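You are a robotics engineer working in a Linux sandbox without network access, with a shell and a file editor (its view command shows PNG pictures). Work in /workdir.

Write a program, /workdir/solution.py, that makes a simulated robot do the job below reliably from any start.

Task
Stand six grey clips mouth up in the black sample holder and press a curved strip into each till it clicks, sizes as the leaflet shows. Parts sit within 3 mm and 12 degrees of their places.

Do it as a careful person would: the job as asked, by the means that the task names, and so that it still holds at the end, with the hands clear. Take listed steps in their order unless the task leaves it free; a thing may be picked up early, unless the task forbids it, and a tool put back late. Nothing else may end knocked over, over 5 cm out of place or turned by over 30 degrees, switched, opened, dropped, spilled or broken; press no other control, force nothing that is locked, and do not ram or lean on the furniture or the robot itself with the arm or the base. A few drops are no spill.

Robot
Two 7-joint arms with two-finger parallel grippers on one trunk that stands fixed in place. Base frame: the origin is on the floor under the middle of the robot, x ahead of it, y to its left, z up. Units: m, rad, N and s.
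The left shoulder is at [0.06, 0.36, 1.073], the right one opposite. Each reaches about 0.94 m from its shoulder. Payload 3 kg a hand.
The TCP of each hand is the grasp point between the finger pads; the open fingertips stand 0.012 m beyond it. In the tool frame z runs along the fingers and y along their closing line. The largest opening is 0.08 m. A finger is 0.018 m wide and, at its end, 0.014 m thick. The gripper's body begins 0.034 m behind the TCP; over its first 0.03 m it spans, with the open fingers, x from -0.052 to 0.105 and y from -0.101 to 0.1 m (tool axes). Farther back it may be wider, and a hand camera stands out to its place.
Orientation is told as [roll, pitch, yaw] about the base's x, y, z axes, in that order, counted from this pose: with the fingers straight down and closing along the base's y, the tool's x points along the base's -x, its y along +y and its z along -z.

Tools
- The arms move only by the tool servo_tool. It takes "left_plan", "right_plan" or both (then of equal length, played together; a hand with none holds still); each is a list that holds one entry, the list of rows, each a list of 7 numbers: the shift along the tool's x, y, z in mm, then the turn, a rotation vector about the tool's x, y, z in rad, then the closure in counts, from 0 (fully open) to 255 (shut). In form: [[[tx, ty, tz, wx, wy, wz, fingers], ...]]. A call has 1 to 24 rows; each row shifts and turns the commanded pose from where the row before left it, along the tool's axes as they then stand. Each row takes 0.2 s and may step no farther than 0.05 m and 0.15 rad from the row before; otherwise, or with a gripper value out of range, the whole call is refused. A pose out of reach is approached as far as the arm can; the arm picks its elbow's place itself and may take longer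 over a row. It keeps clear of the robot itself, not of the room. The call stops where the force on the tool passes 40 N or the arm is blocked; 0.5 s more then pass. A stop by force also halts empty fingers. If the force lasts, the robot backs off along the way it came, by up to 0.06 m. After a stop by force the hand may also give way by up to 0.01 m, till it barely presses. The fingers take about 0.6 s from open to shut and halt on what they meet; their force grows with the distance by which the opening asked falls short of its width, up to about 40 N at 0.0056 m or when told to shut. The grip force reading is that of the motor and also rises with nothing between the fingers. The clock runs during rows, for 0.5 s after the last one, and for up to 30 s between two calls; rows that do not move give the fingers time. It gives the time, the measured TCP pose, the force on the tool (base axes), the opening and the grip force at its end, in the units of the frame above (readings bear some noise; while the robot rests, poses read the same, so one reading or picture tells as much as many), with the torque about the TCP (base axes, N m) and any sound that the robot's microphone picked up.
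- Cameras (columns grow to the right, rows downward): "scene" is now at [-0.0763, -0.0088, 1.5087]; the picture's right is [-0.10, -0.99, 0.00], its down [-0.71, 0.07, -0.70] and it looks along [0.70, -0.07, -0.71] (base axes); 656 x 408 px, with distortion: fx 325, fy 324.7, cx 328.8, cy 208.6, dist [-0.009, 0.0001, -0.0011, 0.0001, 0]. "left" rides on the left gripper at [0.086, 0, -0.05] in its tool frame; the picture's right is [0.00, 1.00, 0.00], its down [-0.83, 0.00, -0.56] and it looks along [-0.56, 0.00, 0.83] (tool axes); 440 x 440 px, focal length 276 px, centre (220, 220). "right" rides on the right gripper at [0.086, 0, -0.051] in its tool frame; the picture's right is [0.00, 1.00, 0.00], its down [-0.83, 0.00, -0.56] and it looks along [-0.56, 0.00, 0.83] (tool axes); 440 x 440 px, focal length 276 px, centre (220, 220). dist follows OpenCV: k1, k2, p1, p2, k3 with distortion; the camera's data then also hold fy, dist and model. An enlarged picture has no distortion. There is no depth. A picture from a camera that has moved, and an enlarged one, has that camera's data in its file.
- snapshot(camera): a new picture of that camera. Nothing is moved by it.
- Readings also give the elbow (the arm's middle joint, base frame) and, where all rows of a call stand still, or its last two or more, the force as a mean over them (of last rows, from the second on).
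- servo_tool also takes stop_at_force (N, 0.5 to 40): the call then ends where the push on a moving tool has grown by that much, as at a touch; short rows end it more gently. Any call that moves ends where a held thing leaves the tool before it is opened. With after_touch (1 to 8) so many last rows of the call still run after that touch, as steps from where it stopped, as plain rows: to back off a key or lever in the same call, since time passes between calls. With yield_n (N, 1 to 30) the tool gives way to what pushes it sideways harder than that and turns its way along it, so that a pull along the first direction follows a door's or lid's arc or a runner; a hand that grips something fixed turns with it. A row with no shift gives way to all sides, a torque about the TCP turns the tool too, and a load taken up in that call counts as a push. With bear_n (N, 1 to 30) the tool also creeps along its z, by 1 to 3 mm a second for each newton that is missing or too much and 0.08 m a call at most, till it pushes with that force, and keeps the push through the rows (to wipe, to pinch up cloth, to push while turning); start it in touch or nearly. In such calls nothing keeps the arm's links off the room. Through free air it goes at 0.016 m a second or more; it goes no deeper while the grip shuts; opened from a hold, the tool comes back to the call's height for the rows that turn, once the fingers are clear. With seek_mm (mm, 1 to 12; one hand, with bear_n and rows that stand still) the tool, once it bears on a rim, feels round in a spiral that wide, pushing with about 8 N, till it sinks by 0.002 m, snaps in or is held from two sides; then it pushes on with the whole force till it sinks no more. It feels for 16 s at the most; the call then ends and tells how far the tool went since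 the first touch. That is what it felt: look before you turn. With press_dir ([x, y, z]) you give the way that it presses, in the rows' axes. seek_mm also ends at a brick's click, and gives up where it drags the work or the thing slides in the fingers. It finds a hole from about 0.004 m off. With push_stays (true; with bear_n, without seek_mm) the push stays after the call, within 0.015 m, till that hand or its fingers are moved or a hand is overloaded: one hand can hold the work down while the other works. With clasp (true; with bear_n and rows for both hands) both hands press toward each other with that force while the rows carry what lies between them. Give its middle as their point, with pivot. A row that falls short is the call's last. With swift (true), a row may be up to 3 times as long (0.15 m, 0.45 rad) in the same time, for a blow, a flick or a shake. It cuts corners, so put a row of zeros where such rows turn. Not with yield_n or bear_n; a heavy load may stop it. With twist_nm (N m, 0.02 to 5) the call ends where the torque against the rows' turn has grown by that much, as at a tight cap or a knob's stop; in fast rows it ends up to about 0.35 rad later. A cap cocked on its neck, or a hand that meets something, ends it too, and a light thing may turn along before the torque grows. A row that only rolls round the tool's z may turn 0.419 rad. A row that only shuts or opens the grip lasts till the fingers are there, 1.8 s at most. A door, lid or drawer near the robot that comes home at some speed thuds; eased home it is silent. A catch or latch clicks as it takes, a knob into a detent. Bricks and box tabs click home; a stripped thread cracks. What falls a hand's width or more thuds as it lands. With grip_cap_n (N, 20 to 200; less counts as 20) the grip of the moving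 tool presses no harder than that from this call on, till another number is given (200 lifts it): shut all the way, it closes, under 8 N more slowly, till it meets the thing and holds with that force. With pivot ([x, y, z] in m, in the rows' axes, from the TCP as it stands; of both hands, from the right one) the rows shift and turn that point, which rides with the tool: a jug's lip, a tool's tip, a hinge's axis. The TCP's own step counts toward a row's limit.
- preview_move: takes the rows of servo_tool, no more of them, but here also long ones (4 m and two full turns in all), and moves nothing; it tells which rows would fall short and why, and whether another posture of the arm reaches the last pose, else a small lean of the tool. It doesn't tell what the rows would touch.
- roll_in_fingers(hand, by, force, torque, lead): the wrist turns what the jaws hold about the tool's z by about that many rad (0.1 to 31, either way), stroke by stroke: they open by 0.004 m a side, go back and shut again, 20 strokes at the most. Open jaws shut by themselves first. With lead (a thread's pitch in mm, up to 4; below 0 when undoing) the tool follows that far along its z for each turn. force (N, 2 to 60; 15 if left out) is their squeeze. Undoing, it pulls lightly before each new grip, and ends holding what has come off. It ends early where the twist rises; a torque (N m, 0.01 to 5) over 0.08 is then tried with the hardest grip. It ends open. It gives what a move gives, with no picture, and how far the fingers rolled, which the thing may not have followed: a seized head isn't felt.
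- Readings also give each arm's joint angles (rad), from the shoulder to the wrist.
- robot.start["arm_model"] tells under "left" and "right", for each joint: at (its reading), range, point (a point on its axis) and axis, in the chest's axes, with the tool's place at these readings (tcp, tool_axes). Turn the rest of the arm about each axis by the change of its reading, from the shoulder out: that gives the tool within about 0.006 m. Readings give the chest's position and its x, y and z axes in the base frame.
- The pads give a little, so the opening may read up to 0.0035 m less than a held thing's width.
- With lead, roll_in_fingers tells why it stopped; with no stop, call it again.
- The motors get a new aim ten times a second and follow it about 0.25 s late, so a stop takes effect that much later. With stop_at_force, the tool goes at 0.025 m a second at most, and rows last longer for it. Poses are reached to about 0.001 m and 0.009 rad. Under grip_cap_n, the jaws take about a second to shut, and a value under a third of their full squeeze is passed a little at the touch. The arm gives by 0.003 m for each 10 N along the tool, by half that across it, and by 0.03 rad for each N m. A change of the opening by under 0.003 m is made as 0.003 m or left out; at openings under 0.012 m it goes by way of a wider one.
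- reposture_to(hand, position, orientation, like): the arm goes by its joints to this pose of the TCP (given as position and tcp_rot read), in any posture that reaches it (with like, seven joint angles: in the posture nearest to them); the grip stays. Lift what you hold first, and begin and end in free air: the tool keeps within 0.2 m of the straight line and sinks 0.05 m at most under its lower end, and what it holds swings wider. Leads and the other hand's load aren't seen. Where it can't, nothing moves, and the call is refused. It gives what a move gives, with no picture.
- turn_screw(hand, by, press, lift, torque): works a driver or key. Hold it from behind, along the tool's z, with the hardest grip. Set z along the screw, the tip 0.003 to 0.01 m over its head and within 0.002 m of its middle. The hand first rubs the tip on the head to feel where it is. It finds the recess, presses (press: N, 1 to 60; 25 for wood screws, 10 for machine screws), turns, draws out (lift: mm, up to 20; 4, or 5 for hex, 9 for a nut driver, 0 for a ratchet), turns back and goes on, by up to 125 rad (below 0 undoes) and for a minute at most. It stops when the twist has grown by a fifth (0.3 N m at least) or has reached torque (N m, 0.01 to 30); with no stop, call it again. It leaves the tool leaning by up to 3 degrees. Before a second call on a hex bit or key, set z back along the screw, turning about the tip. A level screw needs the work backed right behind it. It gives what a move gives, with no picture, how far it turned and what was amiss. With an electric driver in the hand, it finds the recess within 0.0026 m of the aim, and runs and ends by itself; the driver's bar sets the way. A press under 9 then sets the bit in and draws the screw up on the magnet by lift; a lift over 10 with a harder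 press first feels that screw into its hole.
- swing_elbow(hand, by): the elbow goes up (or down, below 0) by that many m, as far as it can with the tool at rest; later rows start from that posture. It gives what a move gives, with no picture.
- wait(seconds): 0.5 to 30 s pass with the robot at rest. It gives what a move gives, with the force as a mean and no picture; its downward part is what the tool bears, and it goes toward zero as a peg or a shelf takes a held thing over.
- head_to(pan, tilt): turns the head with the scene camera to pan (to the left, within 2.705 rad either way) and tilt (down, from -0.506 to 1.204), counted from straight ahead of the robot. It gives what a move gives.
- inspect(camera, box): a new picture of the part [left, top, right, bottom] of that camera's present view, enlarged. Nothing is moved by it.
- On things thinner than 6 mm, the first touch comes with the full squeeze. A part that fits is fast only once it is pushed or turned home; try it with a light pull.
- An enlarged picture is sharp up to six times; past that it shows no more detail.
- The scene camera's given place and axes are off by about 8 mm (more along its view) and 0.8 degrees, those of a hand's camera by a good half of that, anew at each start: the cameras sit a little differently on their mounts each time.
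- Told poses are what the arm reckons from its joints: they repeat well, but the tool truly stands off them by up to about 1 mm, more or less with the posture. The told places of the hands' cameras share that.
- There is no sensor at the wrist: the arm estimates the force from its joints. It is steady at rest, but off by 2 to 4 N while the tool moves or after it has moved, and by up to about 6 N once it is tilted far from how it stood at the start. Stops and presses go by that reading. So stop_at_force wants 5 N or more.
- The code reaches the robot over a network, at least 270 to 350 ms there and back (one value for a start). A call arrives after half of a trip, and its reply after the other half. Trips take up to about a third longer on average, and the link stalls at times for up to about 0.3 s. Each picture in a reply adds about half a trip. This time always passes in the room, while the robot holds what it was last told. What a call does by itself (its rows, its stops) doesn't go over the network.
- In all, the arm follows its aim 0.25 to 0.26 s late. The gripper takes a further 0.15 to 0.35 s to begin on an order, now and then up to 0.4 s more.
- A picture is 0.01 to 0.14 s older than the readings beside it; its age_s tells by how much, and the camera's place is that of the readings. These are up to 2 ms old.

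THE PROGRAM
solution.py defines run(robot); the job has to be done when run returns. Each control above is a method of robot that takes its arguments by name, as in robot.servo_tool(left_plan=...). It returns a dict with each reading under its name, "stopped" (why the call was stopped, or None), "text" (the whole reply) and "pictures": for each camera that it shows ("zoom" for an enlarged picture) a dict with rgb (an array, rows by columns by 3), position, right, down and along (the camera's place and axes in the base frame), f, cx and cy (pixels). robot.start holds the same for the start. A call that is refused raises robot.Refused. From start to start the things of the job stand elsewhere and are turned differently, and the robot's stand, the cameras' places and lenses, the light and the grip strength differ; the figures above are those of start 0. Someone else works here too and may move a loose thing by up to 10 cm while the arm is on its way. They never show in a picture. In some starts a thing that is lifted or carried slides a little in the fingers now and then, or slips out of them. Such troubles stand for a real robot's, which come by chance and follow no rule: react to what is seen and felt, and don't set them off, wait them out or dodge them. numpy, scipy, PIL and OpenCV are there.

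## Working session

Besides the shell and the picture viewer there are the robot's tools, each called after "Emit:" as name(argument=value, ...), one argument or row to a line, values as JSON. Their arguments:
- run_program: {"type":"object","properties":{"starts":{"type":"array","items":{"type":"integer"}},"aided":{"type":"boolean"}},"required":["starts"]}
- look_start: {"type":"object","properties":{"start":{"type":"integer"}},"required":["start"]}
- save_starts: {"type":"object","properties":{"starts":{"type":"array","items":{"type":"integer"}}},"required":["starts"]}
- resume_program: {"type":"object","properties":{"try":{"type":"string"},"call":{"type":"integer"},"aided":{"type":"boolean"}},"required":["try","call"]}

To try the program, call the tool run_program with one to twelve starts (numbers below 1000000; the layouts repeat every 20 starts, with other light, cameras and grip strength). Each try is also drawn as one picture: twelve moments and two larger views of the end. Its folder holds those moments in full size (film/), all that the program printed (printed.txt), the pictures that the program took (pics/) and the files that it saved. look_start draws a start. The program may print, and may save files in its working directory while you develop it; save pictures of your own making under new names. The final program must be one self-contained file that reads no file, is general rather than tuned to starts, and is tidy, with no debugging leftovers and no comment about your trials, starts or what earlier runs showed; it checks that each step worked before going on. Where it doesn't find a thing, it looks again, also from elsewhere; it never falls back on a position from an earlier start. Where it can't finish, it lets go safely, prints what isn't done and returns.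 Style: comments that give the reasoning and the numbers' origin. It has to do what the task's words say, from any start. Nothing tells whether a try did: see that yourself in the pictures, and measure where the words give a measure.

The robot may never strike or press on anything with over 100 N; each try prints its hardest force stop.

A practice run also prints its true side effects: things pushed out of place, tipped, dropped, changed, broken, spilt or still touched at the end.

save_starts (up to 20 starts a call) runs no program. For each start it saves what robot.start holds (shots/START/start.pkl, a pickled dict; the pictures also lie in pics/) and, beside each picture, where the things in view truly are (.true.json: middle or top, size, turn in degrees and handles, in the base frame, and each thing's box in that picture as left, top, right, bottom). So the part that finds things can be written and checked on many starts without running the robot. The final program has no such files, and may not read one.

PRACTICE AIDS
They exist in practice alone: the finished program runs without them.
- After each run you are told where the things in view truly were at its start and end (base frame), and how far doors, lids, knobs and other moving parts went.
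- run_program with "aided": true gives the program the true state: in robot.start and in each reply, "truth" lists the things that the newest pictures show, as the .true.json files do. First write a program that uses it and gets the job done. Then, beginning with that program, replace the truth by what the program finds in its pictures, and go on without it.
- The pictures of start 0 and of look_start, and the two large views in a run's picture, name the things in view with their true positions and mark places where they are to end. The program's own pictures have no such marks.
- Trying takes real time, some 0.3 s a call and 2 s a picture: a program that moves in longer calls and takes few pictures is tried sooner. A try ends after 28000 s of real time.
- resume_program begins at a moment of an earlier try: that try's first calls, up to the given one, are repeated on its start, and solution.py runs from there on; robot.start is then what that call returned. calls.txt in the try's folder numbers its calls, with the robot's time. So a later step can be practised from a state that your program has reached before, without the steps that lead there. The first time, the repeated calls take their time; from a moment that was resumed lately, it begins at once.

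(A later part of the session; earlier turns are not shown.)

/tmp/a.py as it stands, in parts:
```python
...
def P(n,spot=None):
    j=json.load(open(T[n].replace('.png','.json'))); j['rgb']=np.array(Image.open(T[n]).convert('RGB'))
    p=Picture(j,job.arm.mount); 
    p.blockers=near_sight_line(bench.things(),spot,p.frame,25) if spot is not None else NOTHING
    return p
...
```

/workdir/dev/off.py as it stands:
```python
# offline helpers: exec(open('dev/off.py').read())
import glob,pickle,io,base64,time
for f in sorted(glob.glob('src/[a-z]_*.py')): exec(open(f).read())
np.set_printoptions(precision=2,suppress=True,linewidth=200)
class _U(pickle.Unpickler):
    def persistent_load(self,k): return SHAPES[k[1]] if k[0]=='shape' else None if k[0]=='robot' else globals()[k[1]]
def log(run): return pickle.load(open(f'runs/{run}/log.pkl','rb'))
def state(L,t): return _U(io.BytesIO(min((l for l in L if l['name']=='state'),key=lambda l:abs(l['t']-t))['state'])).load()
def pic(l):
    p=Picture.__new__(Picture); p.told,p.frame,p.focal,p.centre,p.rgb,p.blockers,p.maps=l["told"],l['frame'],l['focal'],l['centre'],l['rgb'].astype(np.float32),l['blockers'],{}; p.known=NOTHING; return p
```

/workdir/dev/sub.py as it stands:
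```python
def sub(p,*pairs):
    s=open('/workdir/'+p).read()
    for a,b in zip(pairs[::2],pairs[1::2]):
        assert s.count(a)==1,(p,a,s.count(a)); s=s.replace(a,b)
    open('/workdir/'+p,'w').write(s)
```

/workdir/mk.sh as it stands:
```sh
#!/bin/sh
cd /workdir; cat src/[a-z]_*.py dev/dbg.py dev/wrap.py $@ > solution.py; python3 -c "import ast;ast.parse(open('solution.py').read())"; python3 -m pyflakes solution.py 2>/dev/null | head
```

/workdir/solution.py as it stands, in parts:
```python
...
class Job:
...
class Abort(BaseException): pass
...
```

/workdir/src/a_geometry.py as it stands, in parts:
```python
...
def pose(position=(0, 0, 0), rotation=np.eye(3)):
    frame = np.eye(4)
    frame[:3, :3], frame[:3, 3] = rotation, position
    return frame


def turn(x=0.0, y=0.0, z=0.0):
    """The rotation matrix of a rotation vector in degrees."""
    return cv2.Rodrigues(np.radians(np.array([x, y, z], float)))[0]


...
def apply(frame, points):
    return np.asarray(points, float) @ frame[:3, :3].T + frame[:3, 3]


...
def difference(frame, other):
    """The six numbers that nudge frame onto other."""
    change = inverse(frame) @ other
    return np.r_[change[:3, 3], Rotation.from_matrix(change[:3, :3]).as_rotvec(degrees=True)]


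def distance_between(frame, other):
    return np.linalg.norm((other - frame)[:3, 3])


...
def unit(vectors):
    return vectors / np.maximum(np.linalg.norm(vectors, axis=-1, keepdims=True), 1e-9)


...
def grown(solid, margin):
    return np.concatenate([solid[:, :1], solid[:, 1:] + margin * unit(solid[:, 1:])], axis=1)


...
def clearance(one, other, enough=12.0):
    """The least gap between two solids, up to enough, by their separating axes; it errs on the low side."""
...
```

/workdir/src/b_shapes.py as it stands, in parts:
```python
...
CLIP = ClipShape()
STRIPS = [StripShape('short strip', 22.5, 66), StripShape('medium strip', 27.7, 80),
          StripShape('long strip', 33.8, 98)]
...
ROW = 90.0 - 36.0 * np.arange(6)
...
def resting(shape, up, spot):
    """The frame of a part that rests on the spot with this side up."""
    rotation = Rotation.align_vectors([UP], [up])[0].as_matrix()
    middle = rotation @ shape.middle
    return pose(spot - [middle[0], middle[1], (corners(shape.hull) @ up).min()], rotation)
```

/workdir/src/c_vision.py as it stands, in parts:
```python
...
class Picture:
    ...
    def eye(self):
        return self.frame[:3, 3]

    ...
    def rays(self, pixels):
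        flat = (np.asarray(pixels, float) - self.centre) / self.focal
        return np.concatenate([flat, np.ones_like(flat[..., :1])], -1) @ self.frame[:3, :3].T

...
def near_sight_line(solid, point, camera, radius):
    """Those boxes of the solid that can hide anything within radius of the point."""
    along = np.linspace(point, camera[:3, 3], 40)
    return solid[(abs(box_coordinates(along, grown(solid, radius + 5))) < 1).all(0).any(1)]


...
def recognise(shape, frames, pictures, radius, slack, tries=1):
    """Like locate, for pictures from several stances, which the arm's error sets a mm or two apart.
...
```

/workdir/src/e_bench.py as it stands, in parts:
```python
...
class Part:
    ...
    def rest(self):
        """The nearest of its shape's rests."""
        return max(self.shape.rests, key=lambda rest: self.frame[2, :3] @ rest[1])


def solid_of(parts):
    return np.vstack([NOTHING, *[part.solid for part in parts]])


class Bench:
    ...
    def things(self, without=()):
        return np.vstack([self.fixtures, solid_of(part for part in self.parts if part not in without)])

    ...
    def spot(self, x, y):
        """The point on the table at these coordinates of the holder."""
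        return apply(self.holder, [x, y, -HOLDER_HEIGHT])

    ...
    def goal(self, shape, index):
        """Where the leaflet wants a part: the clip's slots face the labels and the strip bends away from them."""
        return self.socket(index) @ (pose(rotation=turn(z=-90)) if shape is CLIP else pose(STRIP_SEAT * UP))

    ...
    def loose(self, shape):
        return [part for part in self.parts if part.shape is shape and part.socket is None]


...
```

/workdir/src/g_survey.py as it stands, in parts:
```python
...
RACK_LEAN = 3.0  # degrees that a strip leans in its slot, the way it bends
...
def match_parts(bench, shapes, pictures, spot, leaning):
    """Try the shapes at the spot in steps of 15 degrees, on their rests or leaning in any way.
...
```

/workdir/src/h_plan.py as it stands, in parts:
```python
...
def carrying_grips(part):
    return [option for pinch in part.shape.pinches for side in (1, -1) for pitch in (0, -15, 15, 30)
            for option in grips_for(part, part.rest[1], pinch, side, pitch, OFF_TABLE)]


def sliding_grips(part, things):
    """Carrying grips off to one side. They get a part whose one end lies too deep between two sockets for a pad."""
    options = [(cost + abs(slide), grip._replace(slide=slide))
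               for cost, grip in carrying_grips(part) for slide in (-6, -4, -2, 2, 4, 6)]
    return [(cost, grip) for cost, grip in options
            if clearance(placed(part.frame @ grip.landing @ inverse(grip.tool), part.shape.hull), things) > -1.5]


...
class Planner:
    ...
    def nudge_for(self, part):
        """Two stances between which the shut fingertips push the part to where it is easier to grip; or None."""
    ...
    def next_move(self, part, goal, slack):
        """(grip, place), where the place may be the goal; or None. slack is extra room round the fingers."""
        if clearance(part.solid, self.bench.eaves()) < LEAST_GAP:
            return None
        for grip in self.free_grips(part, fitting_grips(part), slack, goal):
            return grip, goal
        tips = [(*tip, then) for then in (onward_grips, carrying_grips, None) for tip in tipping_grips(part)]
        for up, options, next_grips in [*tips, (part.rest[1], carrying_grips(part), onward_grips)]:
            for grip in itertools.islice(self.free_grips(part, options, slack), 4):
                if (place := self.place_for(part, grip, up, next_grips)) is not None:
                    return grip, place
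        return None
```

```bash
cd /workdir; cat > /tmp/f.py <<'E'
__name__='x'; exec(open('/tmp/a.py').read())
for ns in ((39,42),(87,90)):
    A=np.zeros((3,3)); y=np.zeros(3)
    for p in map(P,ns):
        ray=unit(p.rays(np.array(p.rgb.shape[1::-1])/2)); Q=np.eye(3)-np.outer(ray,ray); A+=Q; y+=Q@p.eye
    print(np.linalg.solve(A,y))
rng=np.random.default_rng(0)
for k in range(6):
  out=[]
  for t in range(14):
    foot=pose(np.r_[rng.normal(0,0.7,2),0]+[1,0.3,-0.3])@bench.strip_rack @ pose([0, ROW[k], 0], turn(y=RACK_LEAN)); pics=[P(13+k),P(21+k)]
    for p in pics: p.blockers=near_sight_line(bench.things(),apply(foot,[14,0,24]),p.frame,38)
    ms=sorted((recognise(s,[foot],pics,5,2)[0] for s in STRIPS),key=lambda m:-m.evidence); m=ms[0]; out.append('%s%.0f/%.0f %.1f'%(m.shape.name[0],m.evidence,ms[1].evidence,distance_between(foot,m.frame)))
  print(k,out)
E
python3 /tmp/f.py; grep -h "read_row" runs/05[3-9]*/out.txt | grep -c None;  grep -h "read_row" runs/05[3-9]*/out.txt | wc -l; grep "read_row" runs/05[3-9]*/out.txt | grep None | cut -c1-120
```

```text
[ 677.72 -189.93  749.57]
[ 676.49 -190.44  750.86]
0 ['l212/124 2.5', 'l214/111 2.7', 'l216/115 2.1', 'l216/103 3.5', 'l218/107 2.3', 'l212/116 2.3', 'l210/113 1.8', 'l211/115 2.1', 'l212/101 2.8', 'l218/112 3.0', 'l213/119 2.6', 'l227/111 2.1', 'l209/112 3.2', 'l222/111 2.2']
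1 ['s115/82 1.1', 's105/80 1.9', 's113/74 1.1', 's111/68 1.3', 's114/74 1.0', 's110/87 1.5', 's113/78 0.5', 's115/84 2.4', 's112/86 1.6', 's115/83 2.0', 's114/80 2.7', 's108/89 2.0', 's113/90 1.1', 's115/94 0.6']
2 ['m137/69 2.7', 'm150/71 2.2', 'm153/69 2.8', 'm136/73 4.3', 'm140/83 3.0', 'm143/74 3.5', 'm145/72 3.8', 'm141/74 3.1', 'm145/76 4.1', 'm138/81 4.4', 'm137/86 2.1', 'm146/68 2.8', 'm145/69 3.6', 'm138/73 3.0']
3 ['l228/127 2.2', 'l227/113 2.7', 'l224/132 1.4', 'l215/132 1.5', 'l228/124 1.9', 'l229/130 2.5', 'l229/127 2.3', 'l222/126 1.8', 'l230/129 2.4', 'l230/122 2.6', 'l224/129 2.6', 'l204/119 1.0', 'l230/128 1.9', 'l225/105 2.7']
4 ['s113/87 0.8', 's121/68 0.4', 's111/66 1.8', 's112/67 1.5', 's115/57 1.3', 's114/70 1.1', 's116/65 3.8', 's115/60 1.3', 's114/61 0.8', 's114/58 0.2', 's108/62 2.3', 's115/68 1.3', 's113/63 3.6', 's115/59 1.4']
5 ['m151/79 1.4', 'm161/86 2.0', 'm157/91 1.4', 'm152/87 0.6', 'm139/85 1.4', 'm162/85 3.7', 'm162/80 4.7', 'm161/86 2.4', 'm145/92 1.9', 'm163/82 3.8', 'm162/86 6.8', 'm162/86 4.4', 'm160/84 2.7', 'm155/80 1.9']
8
60
runs/054_start103/out.txt: 834.9 read_row -> [None, None, None, None, None, None] (3.5s)
runs/054_start103/out.txt: 900.9 read_row -> [None, None, None, None, None, None] (3.6s)
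runs/054_start103/out.txt: 961.5 read_row -> [None, None, None, None, None, None] (3.4s)
runs/054_start103/out.txt:1029.8 read_row -> [None, None, None, None, None, None] (3.4s)
runs/054_start103/out.txt:1253.2 read_row -> [None, None, None, None, None, None] (4.5s)
runs/055_start103/out.txt: 793.3 read_row -> ['l', None, None, None, None, None] (5.0s)
runs/055_start103/out.txt: 854.1 read_row -> ['l', None, None, None, None, None] (4.5s)
runs/055_start103/out.txt: 960.6 read_row -> [None, None, None, None, None, None] (4.1s)
```

```bash
cd /workdir; cat > /tmp/e.py <<'E'
from sub import sub
sub('src/h_plan.py','''        for up, options, next_grips in [*tips, (part.rest[1], carrying_grips(part), onward_grips)]:
''','''        carries = carrying_grips(part), sliding_grips(part, self.bench.things([part]))
        for up, options, next_grips in [*tips, *[(part.rest[1], each, onward_grips) for each in carries]]:
''')
E
cd dev; PYTHONPATH=. python3 /tmp/e.py; cd ..; cat > dev/mc2.py <<'E'
# planner Monte Carlo: a clip fallen on the holder while k others are fitted
exec(open('dev/off.py').read())
import sys
L=log('059_start125'); T=[l['t'] for l in L if l['name']=='state'][:6]
rng=np.random.default_rng(int(sys.argv[2])); N=int(sys.argv[1]); tot=collections.Counter(); t0=time.time()
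for n in range(N):
    k=rng.integers(1,6); J=state(L,T[k]); B=J.bench; J.arm.reaches=lambda s:True
    part=B.loose(CLIP)[0]
    while True:
        up=CLIP.rests[rng.choice([3,4,3,4,3,4,1,2,5])][1]; between=n%2
        x,y=rng.uniform(-22,17),rng.uniform(-112,112); yaw=rng.uniform(0,360)
        if between: x,y,yaw=rng.uniform(-13,13),rng.choice(ROW[1:]+18)+rng.uniform(-.4,.4),90*rng.integers(4)+rng.normal(0,2)
        part.frame=pose(B.spot(x,y)+[0,0,8.01],turn(z=yaw))@resting(CLIP,up,np.zeros(3))
        if clearance(part.solid,B.things([part]))>0: break
    part.frame=pose(np.r_[rng.normal(0,0.5,2),0])@part.frame
    m=J.planner.next_move(part,B.goal(CLIP,k),0)
    r=('slide' if m[0].slide else 'move') if m else 'nudge' if J.planner.nudge_for(part) else 'NONE'
    tot[between,r]+=1
    if r!='move': print(r,k,'%.1f %.1f'%(x,y),up,round(yaw),m and m[0].slide,flush=True)
print(dict(tot),'%.1fs each'%((time.time()-t0)/N))
E
export OMP_NUM_THREADS=1 OPENBLAS_NUM_THREADS=1; (timeout 560 python3 dev/mc2.py 60 1 > /tmp/o1.txt 2>&1 &) ; cat > /tmp/g.py <<'E'
exec(open('dev/off.py').read())
import sys
C=[c for c in _U(open('dev/c2.pkl','rb')).load() if c['lean']>12 and c['shape'] is CLIP]
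for c in C[::-1]:
    B,shape=c['bench'],c['shape']; ps=[pic(l) for l in c['pics'][:2]]; t=time.time()
    for p in ps: p.known=grown(solid_of(B.parts),1.5)
    ms=match_parts(B,[shape],ps,c['spot'],True)
    if not ms: print(c['tag'],'NOTHING'); continue
    m=max(ms,key=lambda m:m.evidence); print(c['tag'],shape.name,'%.0f %.2f'%(m.evidence,m.support),difference(c['frame'],m.frame),'%.0fs'%(time.time()-t),flush=True)
E
timeout 560 python3 /tmp/g.py; cat /tmp/o1.txt
```

```text
125 158 clip 303 0.90 [-0.34 -0.39  0.32 -0.09  0.05  0.11] 25s
125 139 clip 294 0.88 [-0.58 -0.23  0.27 -0.12  0.02  0.02] 28s
125 120 clip 296 0.89 [-0.52 -0.37  0.46 -0.19 -0.06  0.04] 23s
057_start115 41 clip 299 0.90 [ 0.48  0.38 -0.04 -0.01 -0.01  0.16] 21s
056_start112 201 clip 402 0.93 [ 0.09  0.06  0.06 -0.03 -0.01  0.06] 22s
053_start104 39 clip 359 0.92 [-0.39  0.37  0.26 -0.18 -0.08 -0.19] 25s
042_start72 669 clip 306 0.87 [-0.08  0.04  0.01 -0.   -0.   -0.02] 25s
042_start72 386 NOTHING
042_start72 136 clip 292 0.86 [ 0.19 -0.12 -0.06  0.03  0.03  0.07] 27s
042_start64 38 clip 358 0.95 [-0.15  0.15  0.1  -0.05 -0.01 -0.07] 25s
041_start5 183 clip 329 0.89 [ 0.67 -0.03  0.15  0.02 -0.07 -0.38] 25s
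041_start4 38 clip 359 0.91 [-0.22  0.21  0.11 -0.09 -0.09 -0.12] 25s
040_start56 222 clip 284 0.84 [ 0.01 -0.01  0.02  0.    0.   -0.01] 30s
035_start10 719 clip 339 0.86 [ 0.2  -0.33  0.    0.03  0.01  0.19] 34s
035_start10 427 clip 378 0.89 [ 0.1   0.36 -0.15  0.18 -0.03  0.21] 28s
slide 5 2.9 -0.3 [-0. -1. -0.] 0 2
NONE 3 14.9 33.3 [-0. -1. -0.] 211 None
NONE 1 11.2 -35.8 [0. 1. 0.] 4 None
{(0, 'move'): 29, (1, 'move'): 28, (1, 'slide'): 1, (0, 'NONE'): 1, (1, 'NONE'): 1} 1.6s each
```

```bash
cd /workdir; cat > /tmp/m.py <<'E'
MAX_SETBACKS,MAX_TIME=30,3000
DROPS={}
_prep=Job.prepare
def prep(self):
    _prep(self); r=random.Random(int(self.bench.holder[0,3]*1000))
    for i in (0,2,3,5): DROPS['clip',i]=(r.uniform(-8,8),r.choice([-72,-36,0,36,72])+r.uniform(-8,8),r.uniform(46,56),r.uniform(0,150),0)
Job.prepare=prep
_ps=Job.advance
def ps(self,shape,*a):
    if shape is not CLIP: raise Abort('clips done')
    return _ps(self,shape,*a)
Job.advance=ps
E
./mk.sh dev/x_drop.py /tmp/m.py; wc -l solution.py
```

```text
2066 solution.py
```

Emit:
run_program(
  starts=[125,123,122,121],
)

```text
start 125: the program ran to its end; ended at 794 s after 548 calls; force stops 0; side effects: none; picture: runs/060_start125/film.png
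truly, at the start (base frame, m): upright grey clip middle [0.62, -0.087, 0.747], turned -73.0 degrees; upright grey clip middle [0.575, -0.157, 0.755], turned 78.0 degrees; upright grey clip middle [0.604, 0.061, 0.747], turned -5.0 degrees; upright grey clip middle [0.575, -0.104, 0.755], turned 147.0 degrees; upright grey clip middle [0.642, -0.313, 0.747], turned 100.0 degrees; upright grey clip middle [0.428, 0.009, 0.747], turned 79.0 degrees; short sample strip middle [0.662, -0.154, 0.762], turned -90.0 degrees; short sample strip middle [0.662, -0.046, 0.762], turned -90.0 degrees; medium sample strip middle [0.667, -0.19, 0.765], turned -90.0 degrees; medium sample strip middle [0.667, -0.082, 0.765], turned -90.0 degrees; long sample strip middle [0.675, -0.01, 0.768], turned -90.0 degrees; long sample strip middle [0.675, -0.118, 0.768], turned -90.0 degrees; white sample box lid flap middle [0.445, 0.159, 0.741], turned to 0.0 degrees (shut 90.0, open 0.0); white sample box left lid wing middle [0.56, 0.252, 0.741], turned to 0.0 degrees (shut 90.0, open 0.0); ink pad middle [0.36, -0.598, 0.828], turned 180.0 degrees; yellow packet middle [0.65, 0.252, 0.75], turned -85.0 degrees
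truly, at the end (base frame, m): upright grey clip middle [0.56, -0.046, 0.755], turned -90.0 degrees; upright grey clip middle [0.56, -0.01, 0.755], turned -90.0 degrees; upright grey clip middle [0.56, -0.19, 0.755], turned -90.0 degrees; upright grey clip middle [0.56, -0.118, 0.755], turned -90.0 degrees; upright grey clip middle [0.56, -0.154, 0.755], turned -90.0 degrees; upright grey clip middle [0.56, -0.082, 0.755], turned -90.0 degrees; short sample strip middle [0.662, -0.154, 0.762], turned -90.0 degrees; short sample strip middle [0.662, -0.046, 0.762], turned -90.0 degrees; medium sample strip middle [0.667, -0.19, 0.765], turned -90.0 degrees; medium sample strip middle [0.667, -0.082, 0.765], turned -90.0 degrees; long sample strip middle [0.675, -0.01, 0.768], turned -90.0 degrees; long sample strip middle [0.675, -0.118, 0.768], turned -90.0 degrees; leaflet middle [0.794, -0.13, 0.873], turned -90.0 degrees; white sample box middle [0.445, 0.462, 0.741], turned -180.0 degrees; white sample box back wall middle [0.445, 0.356, 0.741], turned to -0.0 degrees (shut 90.0, open 0.0); white sample box right side middle [0.319, 0.462, 0.741], turned to 0.0 degrees (shut 90.0, open 0.0)
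truly, parts that move: white sample box lid flap turns from 90 (shut) to 0 (open) degrees: 0 at the start, 0 to 0 on the way, 0 at the end; white sample box left lid wing turns from 90 (shut) to 0 (open) degrees: 0 at the start, 0 to 0 on the way, 0 at the end; white sample box back wall turns from 90 (shut) to 0 (open) degrees: -0 at the start, -0 to -0 on the way, -0 at the end; white sample box right side turns from 90 (shut) to 0 (open) degrees: 0 at the start, 0 to 0 on the way, 0 at the end; white sample box right back ear turns from 90 (shut) to 0 (open) degrees: 0 at the start, 0 to 0 on the way, 0 at the end; white sample box lid turns from 90 (shut) to 0 (open) degrees: 0 at the start, 0 to 0 on the way, 0 at the end; white sample box right lid wing turns from 90 (shut) to 0 (open) degrees: 0 at the start, 0 to 0 on the way, 0 at the end

start 123: the program ran to its end; ended at 810 s after 501 calls; force stops 0; side effects: none; picture: runs/060_start123/film.png
truly, at the start (base frame, m): upright grey clip middle [0.76, -0.111, 0.747], turned 128.0 degrees; upright grey clip middle [0.742, 0.03, 0.747], turned 104.0 degrees; upright grey clip middle [0.588, -0.142, 0.747], turned -149.0 degrees; upright grey clip middle [0.637, 0.043, 0.747], turned -107.0 degrees; upright grey clip middle [0.664, -0.252, 0.747], turned -57.0 degrees; upright grey clip middle [0.8, -0.24, 0.747], turned 100.0 degrees; short sample strip middle [0.812, -0.154, 0.762], turned -90.0 degrees; short sample strip middle [0.812, -0.046, 0.762], turned -90.0 degrees; medium sample strip middle [0.817, -0.19, 0.765], turned -90.0 degrees; medium sample strip middle [0.817, -0.082, 0.765], turned -90.0 degrees; long sample strip middle [0.825, -0.01, 0.768], turned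 -90.0 degrees; long sample strip middle [0.825, -0.118, 0.768], turned -90.0 degrees; white sample box lid flap middle [0.595, 0.16, 0.741], turned to 0.0 degrees (shut 90.0, open 0.0); white sample box lid middle [0.595, 0.256, 0.741], turned to 0.0 degrees (shut 90.0, open 0.0); white sample box left lid wing middle [0.71, 0.253, 0.741], turned to 0.0 degrees (shut 90.0, open 0.0); white sample box right lid wing middle [0.479, 0.253, 0.741], turned to 0.0 degrees (shut 90.0, open 0.0)
truly, at the end (base frame, m): upright grey clip middle [0.71, -0.046, 0.755], turned -89.0 degrees; upright grey clip middle [0.71, -0.01, 0.755], turned -90.0 degrees; upright grey clip middle [0.71, -0.154, 0.755], turned -90.0 degrees; upright grey clip middle [0.71, -0.082, 0.755], turned -91.0 degrees; upright grey clip middle [0.71, -0.19, 0.755], turned -90.0 degrees; upright grey clip middle [0.71, -0.118, 0.755], turned -90.0 degrees; short sample strip middle [0.812, -0.154, 0.762], turned -90.0 degrees; short sample strip middle [0.812, -0.046, 0.762], turned -90.0 degrees; medium sample strip middle [0.817, -0.19, 0.765], turned -90.0 degrees; medium sample strip middle [0.817, -0.082, 0.765], turned -90.0 degrees; long sample strip middle [0.825, -0.01, 0.768], turned -90.0 degrees; long sample strip middle [0.825, -0.118, 0.768], turned -90.0 degrees; leaflet middle [0.944, -0.13, 0.873], turned -90.0 degrees; white sample box right side middle [0.469, 0.462, 0.741], turned to 0.0 degrees (shut 90.0, open 0.0); white sample box right back ear middle [0.469, 0.357, 0.741], turned to 0.0 degrees (shut 90.0, open 0.0); white sample box right front ear middle [0.469, 0.569, 0.741], turned to -0.0 degrees (shut 90.0, open 0.0)
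truly, parts that move: white sample box lid flap turns from 90 (shut) to 0 (open) degrees: 0 at the start, 0 to 0 on the way, 0 at the end; white sample box lid turns from 90 (shut) to 0 (open) degrees: 0 at the start, 0 to 0 on the way, 0 at the end; white sample box left lid wing turns from 90 (shut) to 0 (open) degrees: 0 at the start, 0 to 0 on the way, 0 at the end; white sample box right lid wing turns from 90 (shut) to 0 (open) degrees: 0 at the start, 0 to 0 on the way, 0 at the end; white sample box right side turns from 90 (shut) to 0 (open) degrees: 0 at the start, 0 to 0 on the way, 0 at the end; white sample box right back ear turns from 90 (shut) to 0 (open) degrees: 0 at the start, 0 to 0 on the way, 0 at the end; white sample box right front ear turns from 90 (shut) to 0 (open) degrees: -0 at the start, -0 to -0 on the way, -0 at the end

start 122: the program ran to its end; ended at 946 s after 550 calls; force stops 0; side effects: none; picture: runs/060_start122/film.png
truly, at the start (base frame, m): upright grey clip middle [0.579, 0.019, 0.747], turned 180.0 degrees; upright grey clip middle [0.575, -0.317, 0.747], turned -142.0 degrees; upright grey clip middle [0.711, -0.371, 0.747], turned 24.0 degrees; upright grey clip middle [0.691, -0.057, 0.742], turned -90.0 degrees; upright grey clip middle [0.691, -0.139, 0.742], turned 74.0 degrees; upright grey clip middle [0.714, -0.16, 0.747], turned 38.0 degrees; short sample strip middle [0.762, -0.204, 0.762], turned -90.0 degrees; short sample strip middle [0.762, -0.096, 0.762], turned -90.0 degrees; medium sample strip middle [0.767, -0.24, 0.765], turned -90.0 degrees; medium sample strip middle [0.767, -0.132, 0.765], turned -90.0 degrees; long sample strip middle [0.775, -0.06, 0.768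], turned -90.0 degrees; long sample strip middle [0.775, -0.168, 0.768], turned -90.0 degrees; white sample box right lid wing middle [0.429, 0.203, 0.741], turned to 0.0 degrees (shut 90.0, open 0.0); white sample box lid flap middle [0.545, 0.11, 0.741], turned to 0.0 degrees (shut 90.0, open 0.0); white sample box lid middle [0.545, 0.206, 0.741], turned to 0.0 degrees (shut 90.0, open 0.0); ink pad middle [0.46, -0.648, 0.828], turned -180.0 degrees
truly, at the end (base frame, m): upright grey clip middle [0.66, -0.132, 0.755], turned -91.0 degrees; upright grey clip middle [0.66, -0.204, 0.755], turned -90.0 degrees; upright grey clip middle [0.66, -0.168, 0.755], turned -90.0 degrees; upright grey clip middle [0.66, -0.24, 0.755], turned -90.0 degrees; upright grey clip middle [0.66, -0.059, 0.755], turned -91.0 degrees; short sample strip middle [0.762, -0.204, 0.762], turned -90.0 degrees; short sample strip middle [0.762, -0.096, 0.762], turned -90.0 degrees; medium sample strip middle [0.767, -0.24, 0.765], turned -90.0 degrees; medium sample strip middle [0.767, -0.132, 0.765], turned -90.0 degrees; long sample strip middle [0.775, -0.06, 0.768], turned -90.0 degrees; leaflet middle [0.899, -0.182, 0.873], turned -90.0 degrees; white sample box right side middle [0.419, 0.412, 0.741], turned to 0.0 degrees (shut 90.0, open 0.0); white sample box right front ear middle [0.419, 0.519, 0.741], turned to -0.0 degrees (shut 90.0, open 0.0); white sample box right back ear middle [0.419, 0.307, 0.741], turned to 0.0 degrees (shut 90.0, open 0.0); white sample box middle [0.545, 0.412, 0.741], turned -180.0 degrees; white sample box front wall middle [0.545, 0.518, 0.741], turned to -0.0 degrees (shut 90.0, open 0.0)
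truly, parts that move: white sample box right lid wing turns from 90 (shut) to 0 (open) degrees: 0 at the start, 0 to 0 on the way, 0 at the end; white sample box lid flap turns from 90 (shut) to 0 (open) degrees: 0 at the start, 0 to 0 on the way, 0 at the end; white sample box lid turns from 90 (shut) to 0 (open) degrees: 0 at the start, 0 to 0 on the way, 0 at the end; white sample box right side turns from 90 (shut) to 0 (open) degrees: 0 at the start, 0 to 0 on the way, 0 at the end; white sample box right front ear turns from 90 (shut) to 0 (open) degrees: -0 at the start, -0 to -0 on the way, -0 at the end; white sample box right back ear turns from 90 (shut) to 0 (open) degrees: 0 at the start, 0 to 0 on the way, 0 at the end; white sample box left lid wing turns from 90 (shut) to 0 (open) degrees: 0 at the start, 0 to 0 on the way, 0 at the end; white sample box front wall turns from 90 (shut) to 0 (open) degrees: -0 at the start, -0 to -0 on the way, -0 at the end

start 121: the program ran to its end; ended at 881 s after 573 calls; force stops 0; side effects: none; picture: runs/060_start121/film.png
truly, at the start (base frame, m): upright grey clip middle [0.608, -0.307, 0.747], turned 47.0 degrees; upright grey clip middle [0.682, -0.133, 0.747], turned 25.0 degrees; upright grey clip middle [0.481, -0.199, 0.747], turned 143.0 degrees; upright grey clip middle [0.667, -0.252, 0.747], turned -56.0 degrees; upright grey clip middle [0.68, 0.046, 0.747], turned -153.0 degrees; upright grey clip middle [0.548, -0.112, 0.747], turned -151.0 degrees; short sample strip middle [0.712, -0.154, 0.762], turned -90.0 degrees; short sample strip middle [0.712, -0.046, 0.762], turned -90.0 degrees; medium sample strip middle [0.717, -0.19, 0.765], turned -90.0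 degrees; medium sample strip middle [0.717, -0.082, 0.765], turned -90.0 degrees; long sample strip middle [0.725, -0.01, 0.768], turned -90.0 degrees; long sample strip middle [0.725, -0.118, 0.768], turned -90.0 degrees; white sample box lid flap middle [0.495, 0.159, 0.741], turned to 0.0 degrees (shut 90.0, open 0.0); leaflet middle [0.844, -0.13, 0.873], turned -90.0 degrees; white sample box left lid wing middle [0.61, 0.252, 0.741], turned to 0.0 degrees (shut 90.0, open 0.0); yellow packet middle [0.7, 0.252, 0.75], turned -85.0 degrees
truly, at the end (base frame, m): upright grey clip middle [0.61, -0.118, 0.755], turned -90.0 degrees; upright grey clip middle [0.61, -0.046, 0.755], turned -90.0 degrees; upright grey clip middle [0.61, -0.154, 0.755], turned -90.0 degrees; upright grey clip middle [0.61, -0.19, 0.755], turned -90.0 degrees; upright grey clip middle [0.61, -0.01, 0.755], turned -90.0 degrees; short sample strip middle [0.712, -0.154, 0.762], turned -90.0 degrees; short sample strip middle [0.712, -0.046, 0.762], turned -90.0 degrees; medium sample strip middle [0.717, -0.19, 0.765], turned -90.0 degrees; medium sample strip middle [0.717, -0.082, 0.765], turned -90.0 degrees; long sample strip middle [0.725, -0.01, 0.768], turned -90.0 degrees; long sample strip middle [0.725, -0.118, 0.768], turned -90.0 degrees; leaflet middle [0.844, -0.13, 0.873], turned -90.0 degrees; white sample box right side middle [0.369, 0.462, 0.741], turned to 0.0 degrees (shut 90.0, open 0.0); white sample box right back ear middle [0.37, 0.356, 0.741], turned to 0.0 degrees (shut 90.0, open 0.0); white sample box middle [0.495, 0.462, 0.741], turned -180.0 degrees; white sample box back wall middle [0.495, 0.356, 0.741], turned to -0.0 degrees (shut 90.0, open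 0.0)
truly, parts that move: white sample box lid flap turns from 90 (shut) to 0 (open) degrees: 0 at the start, 0 to 0 on the way, 0 at the end; white sample box left lid wing turns from 90 (shut) to 0 (open) degrees: 0 at the start, 0 to 0 on the way, 0 at the end; white sample box right side turns from 90 (shut) to 0 (open) degrees: 0 at the start, 0 to 0 on the way, 0 at the end; white sample box right back ear turns from 90 (shut) to 0 (open) degrees: 0 at the start, 0 to 0 on the way, 0 at the end; white sample box back wall turns from 90 (shut) to 0 (open) degrees: -0 at the start, -0 to -0 on the way, -0 at the end; white sample box lid turns from 90 (shut) to 0 (open) degrees: 0 at the start, 0 to 0 on the way, 0 at the end; white sample box right lid wing turns from 90 (shut) to 0 (open) degrees: 0 at the start, 0 to 0 on the way, 0 at the end
```

```bash
cd /workdir; for s in 125 123 122 121; do echo "--- $s"; awk '/INJECT/{f=1} f' runs/060_start$s/out.txt | grep "INJECT\|examine\|SETBACK\|next_move\|nudge\|ABORT\|STOP.*40\|CONTACT" | grep -v "injected\|up=\[ *-\?0\. *-\?0\. *1\.\].*GOAL" | sed 's/  */ /g; s/\[ /[/g; s/\(\.[0-9]\)[0-9]*/\1/g; s/ pick .* to / to /; s/examine -> .*=>/ex/; s/rival [0-9]*//; s/slack //; s/next_move -> clip at/mv/' | cut -c1-110; done
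```

```text
--- 125
 127.9 INJECT drop at [2.5 2.7 25.2 ]
 148.4 ex clip at [546.1 -134.0 749.5] up=[-0. 1. -0.] yaw=167 q=0.9/258  n=2 (3.8s)
 189.3 mv [546.1 -134.0 749.5] up=[-0. 1. -0.] yaw=167 0.0: w=13.9 to [496.7 -250.4 752.8 60.2 -0. -0. ] (0.5s
 264.5 INJECT drop at [1.7 41.8 26. ]
 319.0 ex clip at [542.3 -64.7 749.5] up=[-0. -1. 0.] yaw=152 q=0.9/854  n=5 (30.9s)
 319.0 mv [542.3 -64.7 749.5] up=[-0. -1. 0.] yaw=152 1.5: NONE (2.3s)
 319.0 mv [542.3 -64.7 749.5] up=[-0. -1. 0.] yaw=152 0: w=13.9 to [467.1 33.3 752.8 90.2 0. -0. ] (0.7s)
 420.1 INJECT drop at [4.4 45.2 27.2]
 451.0 ex clip at [603.9 -72.3 741.5] up=[-0. -1. 0.] yaw=94 q=0.9/592  n=3 (12.9s)
 451.0 mv [603.9 -72.3 741.5] up=[-0. -1. 0.] yaw=94 1.5: w=14.4 to [493.4 -306.5 752.8 0.2 -0. 0. ] (0.5s)
 478.7 SETBACK the right arm was stopped: stopped in row 9 (right hand): the held thing left the tool; the com
 496.6 ex clip at [595.6 -110.4 741.5] up=[-0. 1. -0.] yaw=-169 q=0.9/395  n=2 (6.7s)
 496.6 mv [595.6 -110.4 741.5] up=[-0. 1. -0.] yaw=-169 3.0: w=13.9 to [491.4 -310.0 752.8 60.2 -0. -0. ] (0.6
 533.0 mv [493.2 -256.5 741.5] up=[0. 1. 0.] yaw=60 3.0: w=14.4 to [458.0 -250.7 753.5 -29.7 -46. -0. ] (0.4s)
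 595.9 mv [493.4 -306.5 741.5] up=[0. 1. 0.] yaw=60 0.0: w=14.4 to [458.2 -300.7 753.5 -29.7 -46. -0. ] (0.5s)
 660.2 mv [467.1 43.3 741.5] up=[0. -1. 0.] yaw=-90 0.0: w=14.4 to [480.3 43.4 753.5 0.2 -46. -0. ] (0.3s)
 678.7 INJECT drop at [-7.2 -42.0 24.5]
 706.6 ex clip at [508.2 -98.8 741.5] up=[0. -1. -0.] yaw=-72 q=0.9/552  n=3 (11.4s)
 706.6 mv [508.2 -98.8 741.5] up=[0. -1. -0.] yaw=-72 1.5: w=14.4 to [493.2 -256.5 752.8 0.2 -0. 0. ] (0.4s)
 740.1 mv [493.2 -256.5 741.5] up=[0. -1. 0.] yaw=-90 1.5: w=14.4 to [458.0 -250.7 753.5 -29.7 -46. -0. ] (0.4
 793.9 ABORT clips done
--- 123
 132.8 INJECT drop at [-2.5 -27.0 22.4 ]
 156.3 ex clip at [704.6 -126.3 760.3 ] up=[-0. -0. 1.] yaw=24 q=0.8/293  n=2 (4.6s)
 264.1 INJECT drop at [5.8 -6.2 19.8]
 318.2 ex clip at [734.8 -97.2 746.1] up=[-0.7 -0.6 -0. ] yaw=29 q=0.8/374  n=3 lean (70.8s)
 402.8 INJECT drop at [-4.7 66.3 21.7 ]
 423.9 ex clip at [684.9 -26.9 749.5] up=[-0. 1. -0.] yaw=110 q=0.9/321  n=2 (4.5s)
 423.9 mv [684.9 -26.9 749.5] up=[-0. 1. -0.] yaw=110 1.5: w=14.4 to [667.7 43. 752.8 -30.0 0. -0. ] (0.3s)
 510.4 mv [734.8 -97.2 746.1] up=[-0.7 -0.6 -0. ] yaw=29 0.0: w=13.9 to [676.0 -306. 758.0 -0.0 30. 0. ] (1.0s
 538.3 mv [665.9 -306. 746.5] up=[-1. 0. 0.] yaw=90 0.0: w=4.4 to [609.8 -302.4 753.1 -30.0 -46. 0. ] (2.6s)
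 613.6 mv [665.9 44. 741.5] up=[0. 1. 0.] yaw=-120 0.0: w=14.4 to [629.1 44. 753.5 -0.0 -46. 0. ] (0.2s)
 633.3 INJECT drop at [2.6 39.6 26.0]
 656.6 ex clip at [727.3 -64.2 749.5] up=[0. 1. -0.] yaw=95 q=0.9/308  n=2 (4.4s)
 656.6 mv [727.3 -64.2 749.5] up=[0. 1. -0.] yaw=95 1.5: w=14.4 to [664.2 45. 752.8 -30.0 0. -0. ] (0.6s)
 697.1 mv [665.9 44. 741.5] up=[0. 1. 0.] yaw=-120 1.5: w=14.4 to [629.1 44. 753.5 -0.0 -46. 0. ] (0.3s)
 753.6 SETBACK the right arm was stopped: stopped in row 17 (right hand): the held thing left the tool; the co
 771.7 ex clip at [660.3 -75.4 746.3] up=[-0. 0. 1.] yaw=11 q=0.9/333  n=2 (3.8s)
 808.9 ABORT clips done
--- 122
 171.0 INJECT drop at [-9.0 -31.0 23.0]
 191.6 ex clip at [716.8 -99.2 741.7] up=[0. 1. -0.] yaw=72 q=0.8/292  n=2 (4.8s)
 283.4 INJECT drop at [6.6 71.7 25.7 ]
 303.9 ex clip at [705. -84.2 741.7] up=[-0. 1. 0.] yaw=-113 q=0.8/297  n=2 (6.0s)
 303.9 mv [689.9 -138.5 741.7] up=[0. 1. -0.] yaw=75 1.5: w=14.4 to [709.3 -3.8 753.0 -0. 0. 0. ] (0.7s)
 317.5 SETBACK the clip is no longer where it was q 0.0
 444.2 ex clip at [648.6 -181.3 754.5] up=[-0. 0. 1.] yaw=-26 q=nothing n=5 (219.0s)
 509.8 mv [716.8 -99.2 741.7] up=[0. 1. -0.] yaw=72 0.0: w=14.4 to [714.3 -3.8 753.0 -0. 0. 0. ] (0.5s)
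 530.5 INJECT drop at [4.4 51.2 36.7]
 551.2 ex clip at [648.6 -113.9 749.7] up=[0. 1. 0.] yaw=11 q=0.8/320  n=2 (4.6s)
 551.2 mv [648.6 -113.9 749.7] up=[0. 1. 0.] yaw=11 1.5: NONE (1.3s)
 551.2 mv [648.6 -113.9 749.7] up=[0. 1. 0.] yaw=11 0: w=13.9 to [567.3 -13.8 753.0 90. -0. -0. ] (0.5s)
 586.3 mv [705. -84.2 741.7] up=[-0. 1. 0.] yaw=-113 1.5: w=14.4 to [717.3 -3.8 753.0 -0. 0. 0. ] (0.4s)
 612.8 mv [689.4 -56.3 741.7] up=[0. -1. -0.] yaw=-90 1.5: w=14.4 to [544.3 -78.8 753.0 -0. -0. -0. ] (0.5s)
 637.3 mv [542.3 -78.8 741.7] up=[0. -1. 0.] yaw=-90 1.5: w=14.4 to [530.5 -78.8 753.7 -0. -46. -0. ] (0.3s)
 696.7 mv [717.3 -3.8 741.7] up=[0. 1. 0.] yaw=-90 0.0: w=14.4 to [530.5 -3.8 753.7 -0. -46. 0. ] (0.6s)
 775.1 mv [567.3 -3.8 741.7] up=[0. 1. 0.] yaw=90 0.0: w=14.4 to [580.5 -3.8 753.7 -0. -46. 0. ] (0.2s)
 792.6 INJECT drop at [-4.4 4.0 21.7]
 840.8 ex clip at [639.4 -154.2 749.7] up=[0. -1. 0.] yaw=116 q=0.8/551  n=4 (27.6s)
 840.8 mv [639.4 -154.2 749.7] up=[0. -1. 0.] yaw=116 1.5: w=14.4 to [601.2 -328.8 753.0 -0. -0. -0. ] (0.6s)
 885.5 mv [592.2 -328.8 741.7] up=[0. -1. 0.] yaw=-90 1.5: w=14.4 to [557.0 -322.9 753.7 -30. -46. -0. ] (0.5s
 944.8 ABORT clips done
--- 121
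 138.7 INJECT drop at [7.5 35.9 27.7]
 162.9 ex clip at [651.3 -41.4 742.1] up=[0. 1. 0.] yaw=-6 q=0.9/400  n=2 (4.9s)
 162.9 mv [548.6 -112.6 746.8] up=[0. 0. 1.] yaw=-151 1.5: w=4.4 to [666.8 -105.9 760.3 60.1 0. 0. ] (4.2s)
 236.2 mv [681.5 -133.7 746.8] up=[-0. -0. 1.] yaw=25 0.0: w=4.4 to [665.7 -79.2 760.3 -59.8 0. 0. ] (3.4s)
 323.2 INJECT drop at [5.9 -40.3 24.7 ]
 346.3 ex clip at [672.1 -85.5 742.1] up=[0. 1. 0.] yaw=37 q=0.8/333  n=2 (4.9s)
 413.1 INJECT drop at [2.8 -5.8 22.3 ]
 434.6 ex clip at [627.8 -98.6 755.1] up=[-1. -0. 0.] yaw=-43 q=0.8/202  n=2 (4.3s)
 434.6 mv [627.8 -98.6 755.1] up=[-1. -0. 0.] yaw=-43 1.5: w=4.4 to [664.5 22.4 757.6 -59.8 0. -0. ] (4.1s)
 476.6 mv [672.1 -85.5 742.1] up=[0. 1. 0.] yaw=37 1.5: NONE (2.6s)
 476.6 mv [651.3 -41.4 742.1] up=[0. 1. 0.] yaw=-6 1.5: w=13.9 to [516.4 43.6 753.3 90.1 0. -0. ] (0.5s)
 507.1 mv [672.1 -85.5 742.1] up=[0. 1. 0.] yaw=37 1.5: NONE (3.1s)
 507.1 mv [666.5 19.0 747.1] up=[-1. 0. 0.] yaw=120 1.5: w=4.4 to [484.5 18.6 753.6 0.1 -46. -0. ] (3.1s)
 518.5 SETBACK the clip is no longer where it was q 0.3
 538.9 ex clip at [669.9 14.0 747.1] up=[-1. -0. -0.] yaw=-43 q=0.8/285  n=2 (6.2s)
 538.9 mv [672.1 -85.5 742.1] up=[0. 1. 0.] yaw=37 3.0: NONE (2.1s)
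 538.9 mv [669.9 14.0 747.1] up=[-1. -0. -0.] yaw=-43 3.0: w=4.4 to [484.5 18.6 753.6 0.1 -46. -0. ] (2.4s)
 623.5 mv [672.1 -85.5 742.1] up=[0. 1. 0.] yaw=37 0.0: w=13.9 to [537.6 -239.0 753.3 60.1 0. -0. ] (0.5s)
 649.5 mv [542.0 -231.2 742.1] up=[0. 1. 0.] yaw=60 0.0: w=14.4 to [506.9 -250.4 754.1 -29.8 -46. 0. ] (0.4s)
 722.1 mv [516.4 43.6 742.1] up=[0. 1. 0.] yaw=90 0.0: w=14.4 to [529.6 43.7 754.1 0.1 -46. -0. ] (0.4s)
 741.3 INJECT drop at [4.9 33.5 24.2]
 763.6 ex clip at [615.5 -64.4 753.2] up=[-0.0 0.8 0.4] yaw=170 q=0.8/167  n=2 (4.7s)
 763.6 mv [615.5 -64.4 753.2] up=[-0.0 0.8 0.4] yaw=170 1.5: w=14.4 to [564.5 43.8 754.3 0.1 15. -0. ] (1.3s)
 800.9 mv [566.4 43.8 742.1] up=[0. 1. 0.] yaw=-90 1.5: w=14.4 to [529.6 43.7 754.1 0.1 -46. -0. ] (0.2s)
 879.9 ABORT clips done
```

```bash
cd /workdir; python3 dev/show.py runs/060_start122 5 t330:445 examine -s >/dev/null; python3 - <<'E'
import pickle,cv2,numpy as np
L=[l for l in pickle.load(open('runs/060_start122/log.pkl','rb')) if l['name']=='examine' and 320<l['t']<446]
ims=[]
for l in L:
    im=np.clip(l['rgb'][...,::-1]*1.2,0,255).astype(np.uint8).copy()
    for u in (l['drawn'][-1] if l['drawn'] else []): cv2.circle(im,tuple(np.round(u).astype(int)),0,(0,0,255),-1)
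    im=cv2.resize(cv2.rotate(im,cv2.ROTATE_180),(320,320),interpolation=cv2.INTER_AREA); ims.append(im); print(l['t'],l['text'])
top=np.hstack(ims[:5])
b=[cv2.imread(f'runs/060_start{s}/film.png')[600:1000,760:1160] for s in (122,121)]
b=np.hstack(b+[np.zeros((400,top.shape[1]-800,3),np.uint8)])
cv2.imwrite('pics/m.png',np.vstack([top,b]))
E
grep "seen_fitted" runs/060_start12[12]/out.txt | sed 's/  */ /g' | cut -c1-110
```

```text
334.5  0.89 0.00 0.38 0.00 0.92 0.95 0.76 0.70 0.76 0.42 0.33 0.77 0.72 0.77 0.78 0.72 0.78 0.78 0.73 0.78 0.32 0.00 0.48
338.3  0.89 0.00 0.38 0.00 0.92 0.95 0.76 0.70 0.76 0.42 0.33 0.77 0.72 0.77 0.78 0.72 0.78 0.78 0.73 0.78 0.32 0.00 0.48
373.3  0.76 0.70 0.76 0.42 0.33 0.77 0.72 0.77 0.78 0.72 0.78 0.78 0.73 0.78 0.32 0.00 0.48
409.9  0.77 0.72 0.77 0.78 0.72 0.78 0.78 0.73 0.78 0.32 0.00 0.48
444.2  0.78 0.73 0.78 0.32 0.00 0.48
runs/060_start121/out.txt: 236.2 seen_fitted -> True clip 0 q=0.84 [ 0.36 -0.23 0. -0.47 -0.12 -0.23] (0.0s)
runs/060_start121/out.txt: 298.6 seen_fitted -> True clip 1 q=0.84 [ 0.38 0.09 0. -0.25 -0.15 -0.08] (0.0s)
runs/060_start121/out.txt: 394.0 seen_fitted -> True clip 2 q=0.85 [ 0.33 -0.61 0. -0.17 -0.19 -0.05] (0.0s)
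runs/060_start121/out.txt: 623.5 seen_fitted -> True clip 3 q=0.88 [ 0.41 -0.58 0. -0.29 -0.22 0.36] (0.0s)
runs/060_start121/out.txt: 722.1 seen_fitted -> True clip 4 q=0.86 [-0.31 0.04 0. -0.39 -0.21 -0.29] (0.0s)
runs/060_start121/out.txt: 879.9 seen_fitted -> True clip 5 q=0.84 [-0.34 -0.44 0. -0.29 -0.15 -0.12] (0.0s)
runs/060_start122/out.txt: 231.9 seen_fitted -> True clip 0 q=0.84 [-0.26 -0.15 0. -0.25 -0.11 -0.31] (0.0s)
runs/060_start122/out.txt: 263.9 seen_fitted -> True clip 1 q=0.83 [-0.3 0.13 0. 0.05 -0.25 -0.02] (0.0s)
runs/060_start122/out.txt: 509.8 seen_fitted -> True clip 2 q=0.82 [ 0.31 0.01 0. -0.04 -0.16 0.36] (0.0s)
runs/060_start122/out.txt: 696.7 seen_fitted -> True clip 3 q=0.82 [ 0.38 0.05 0. 0.11 -0.26 0.74] (0.0s)
runs/060_start122/out.txt: 775.1 seen_fitted -> True clip 4 q=0.79 [ 0.37 -0.42 0. 0.27 0.03 0.43] (0.0s)
runs/060_start122/out.txt: 944.8 seen_fitted -> True clip 5 q=0.84 [-0.19 0.01 0. 0.24 0.01 0.17] (0.0s)
```

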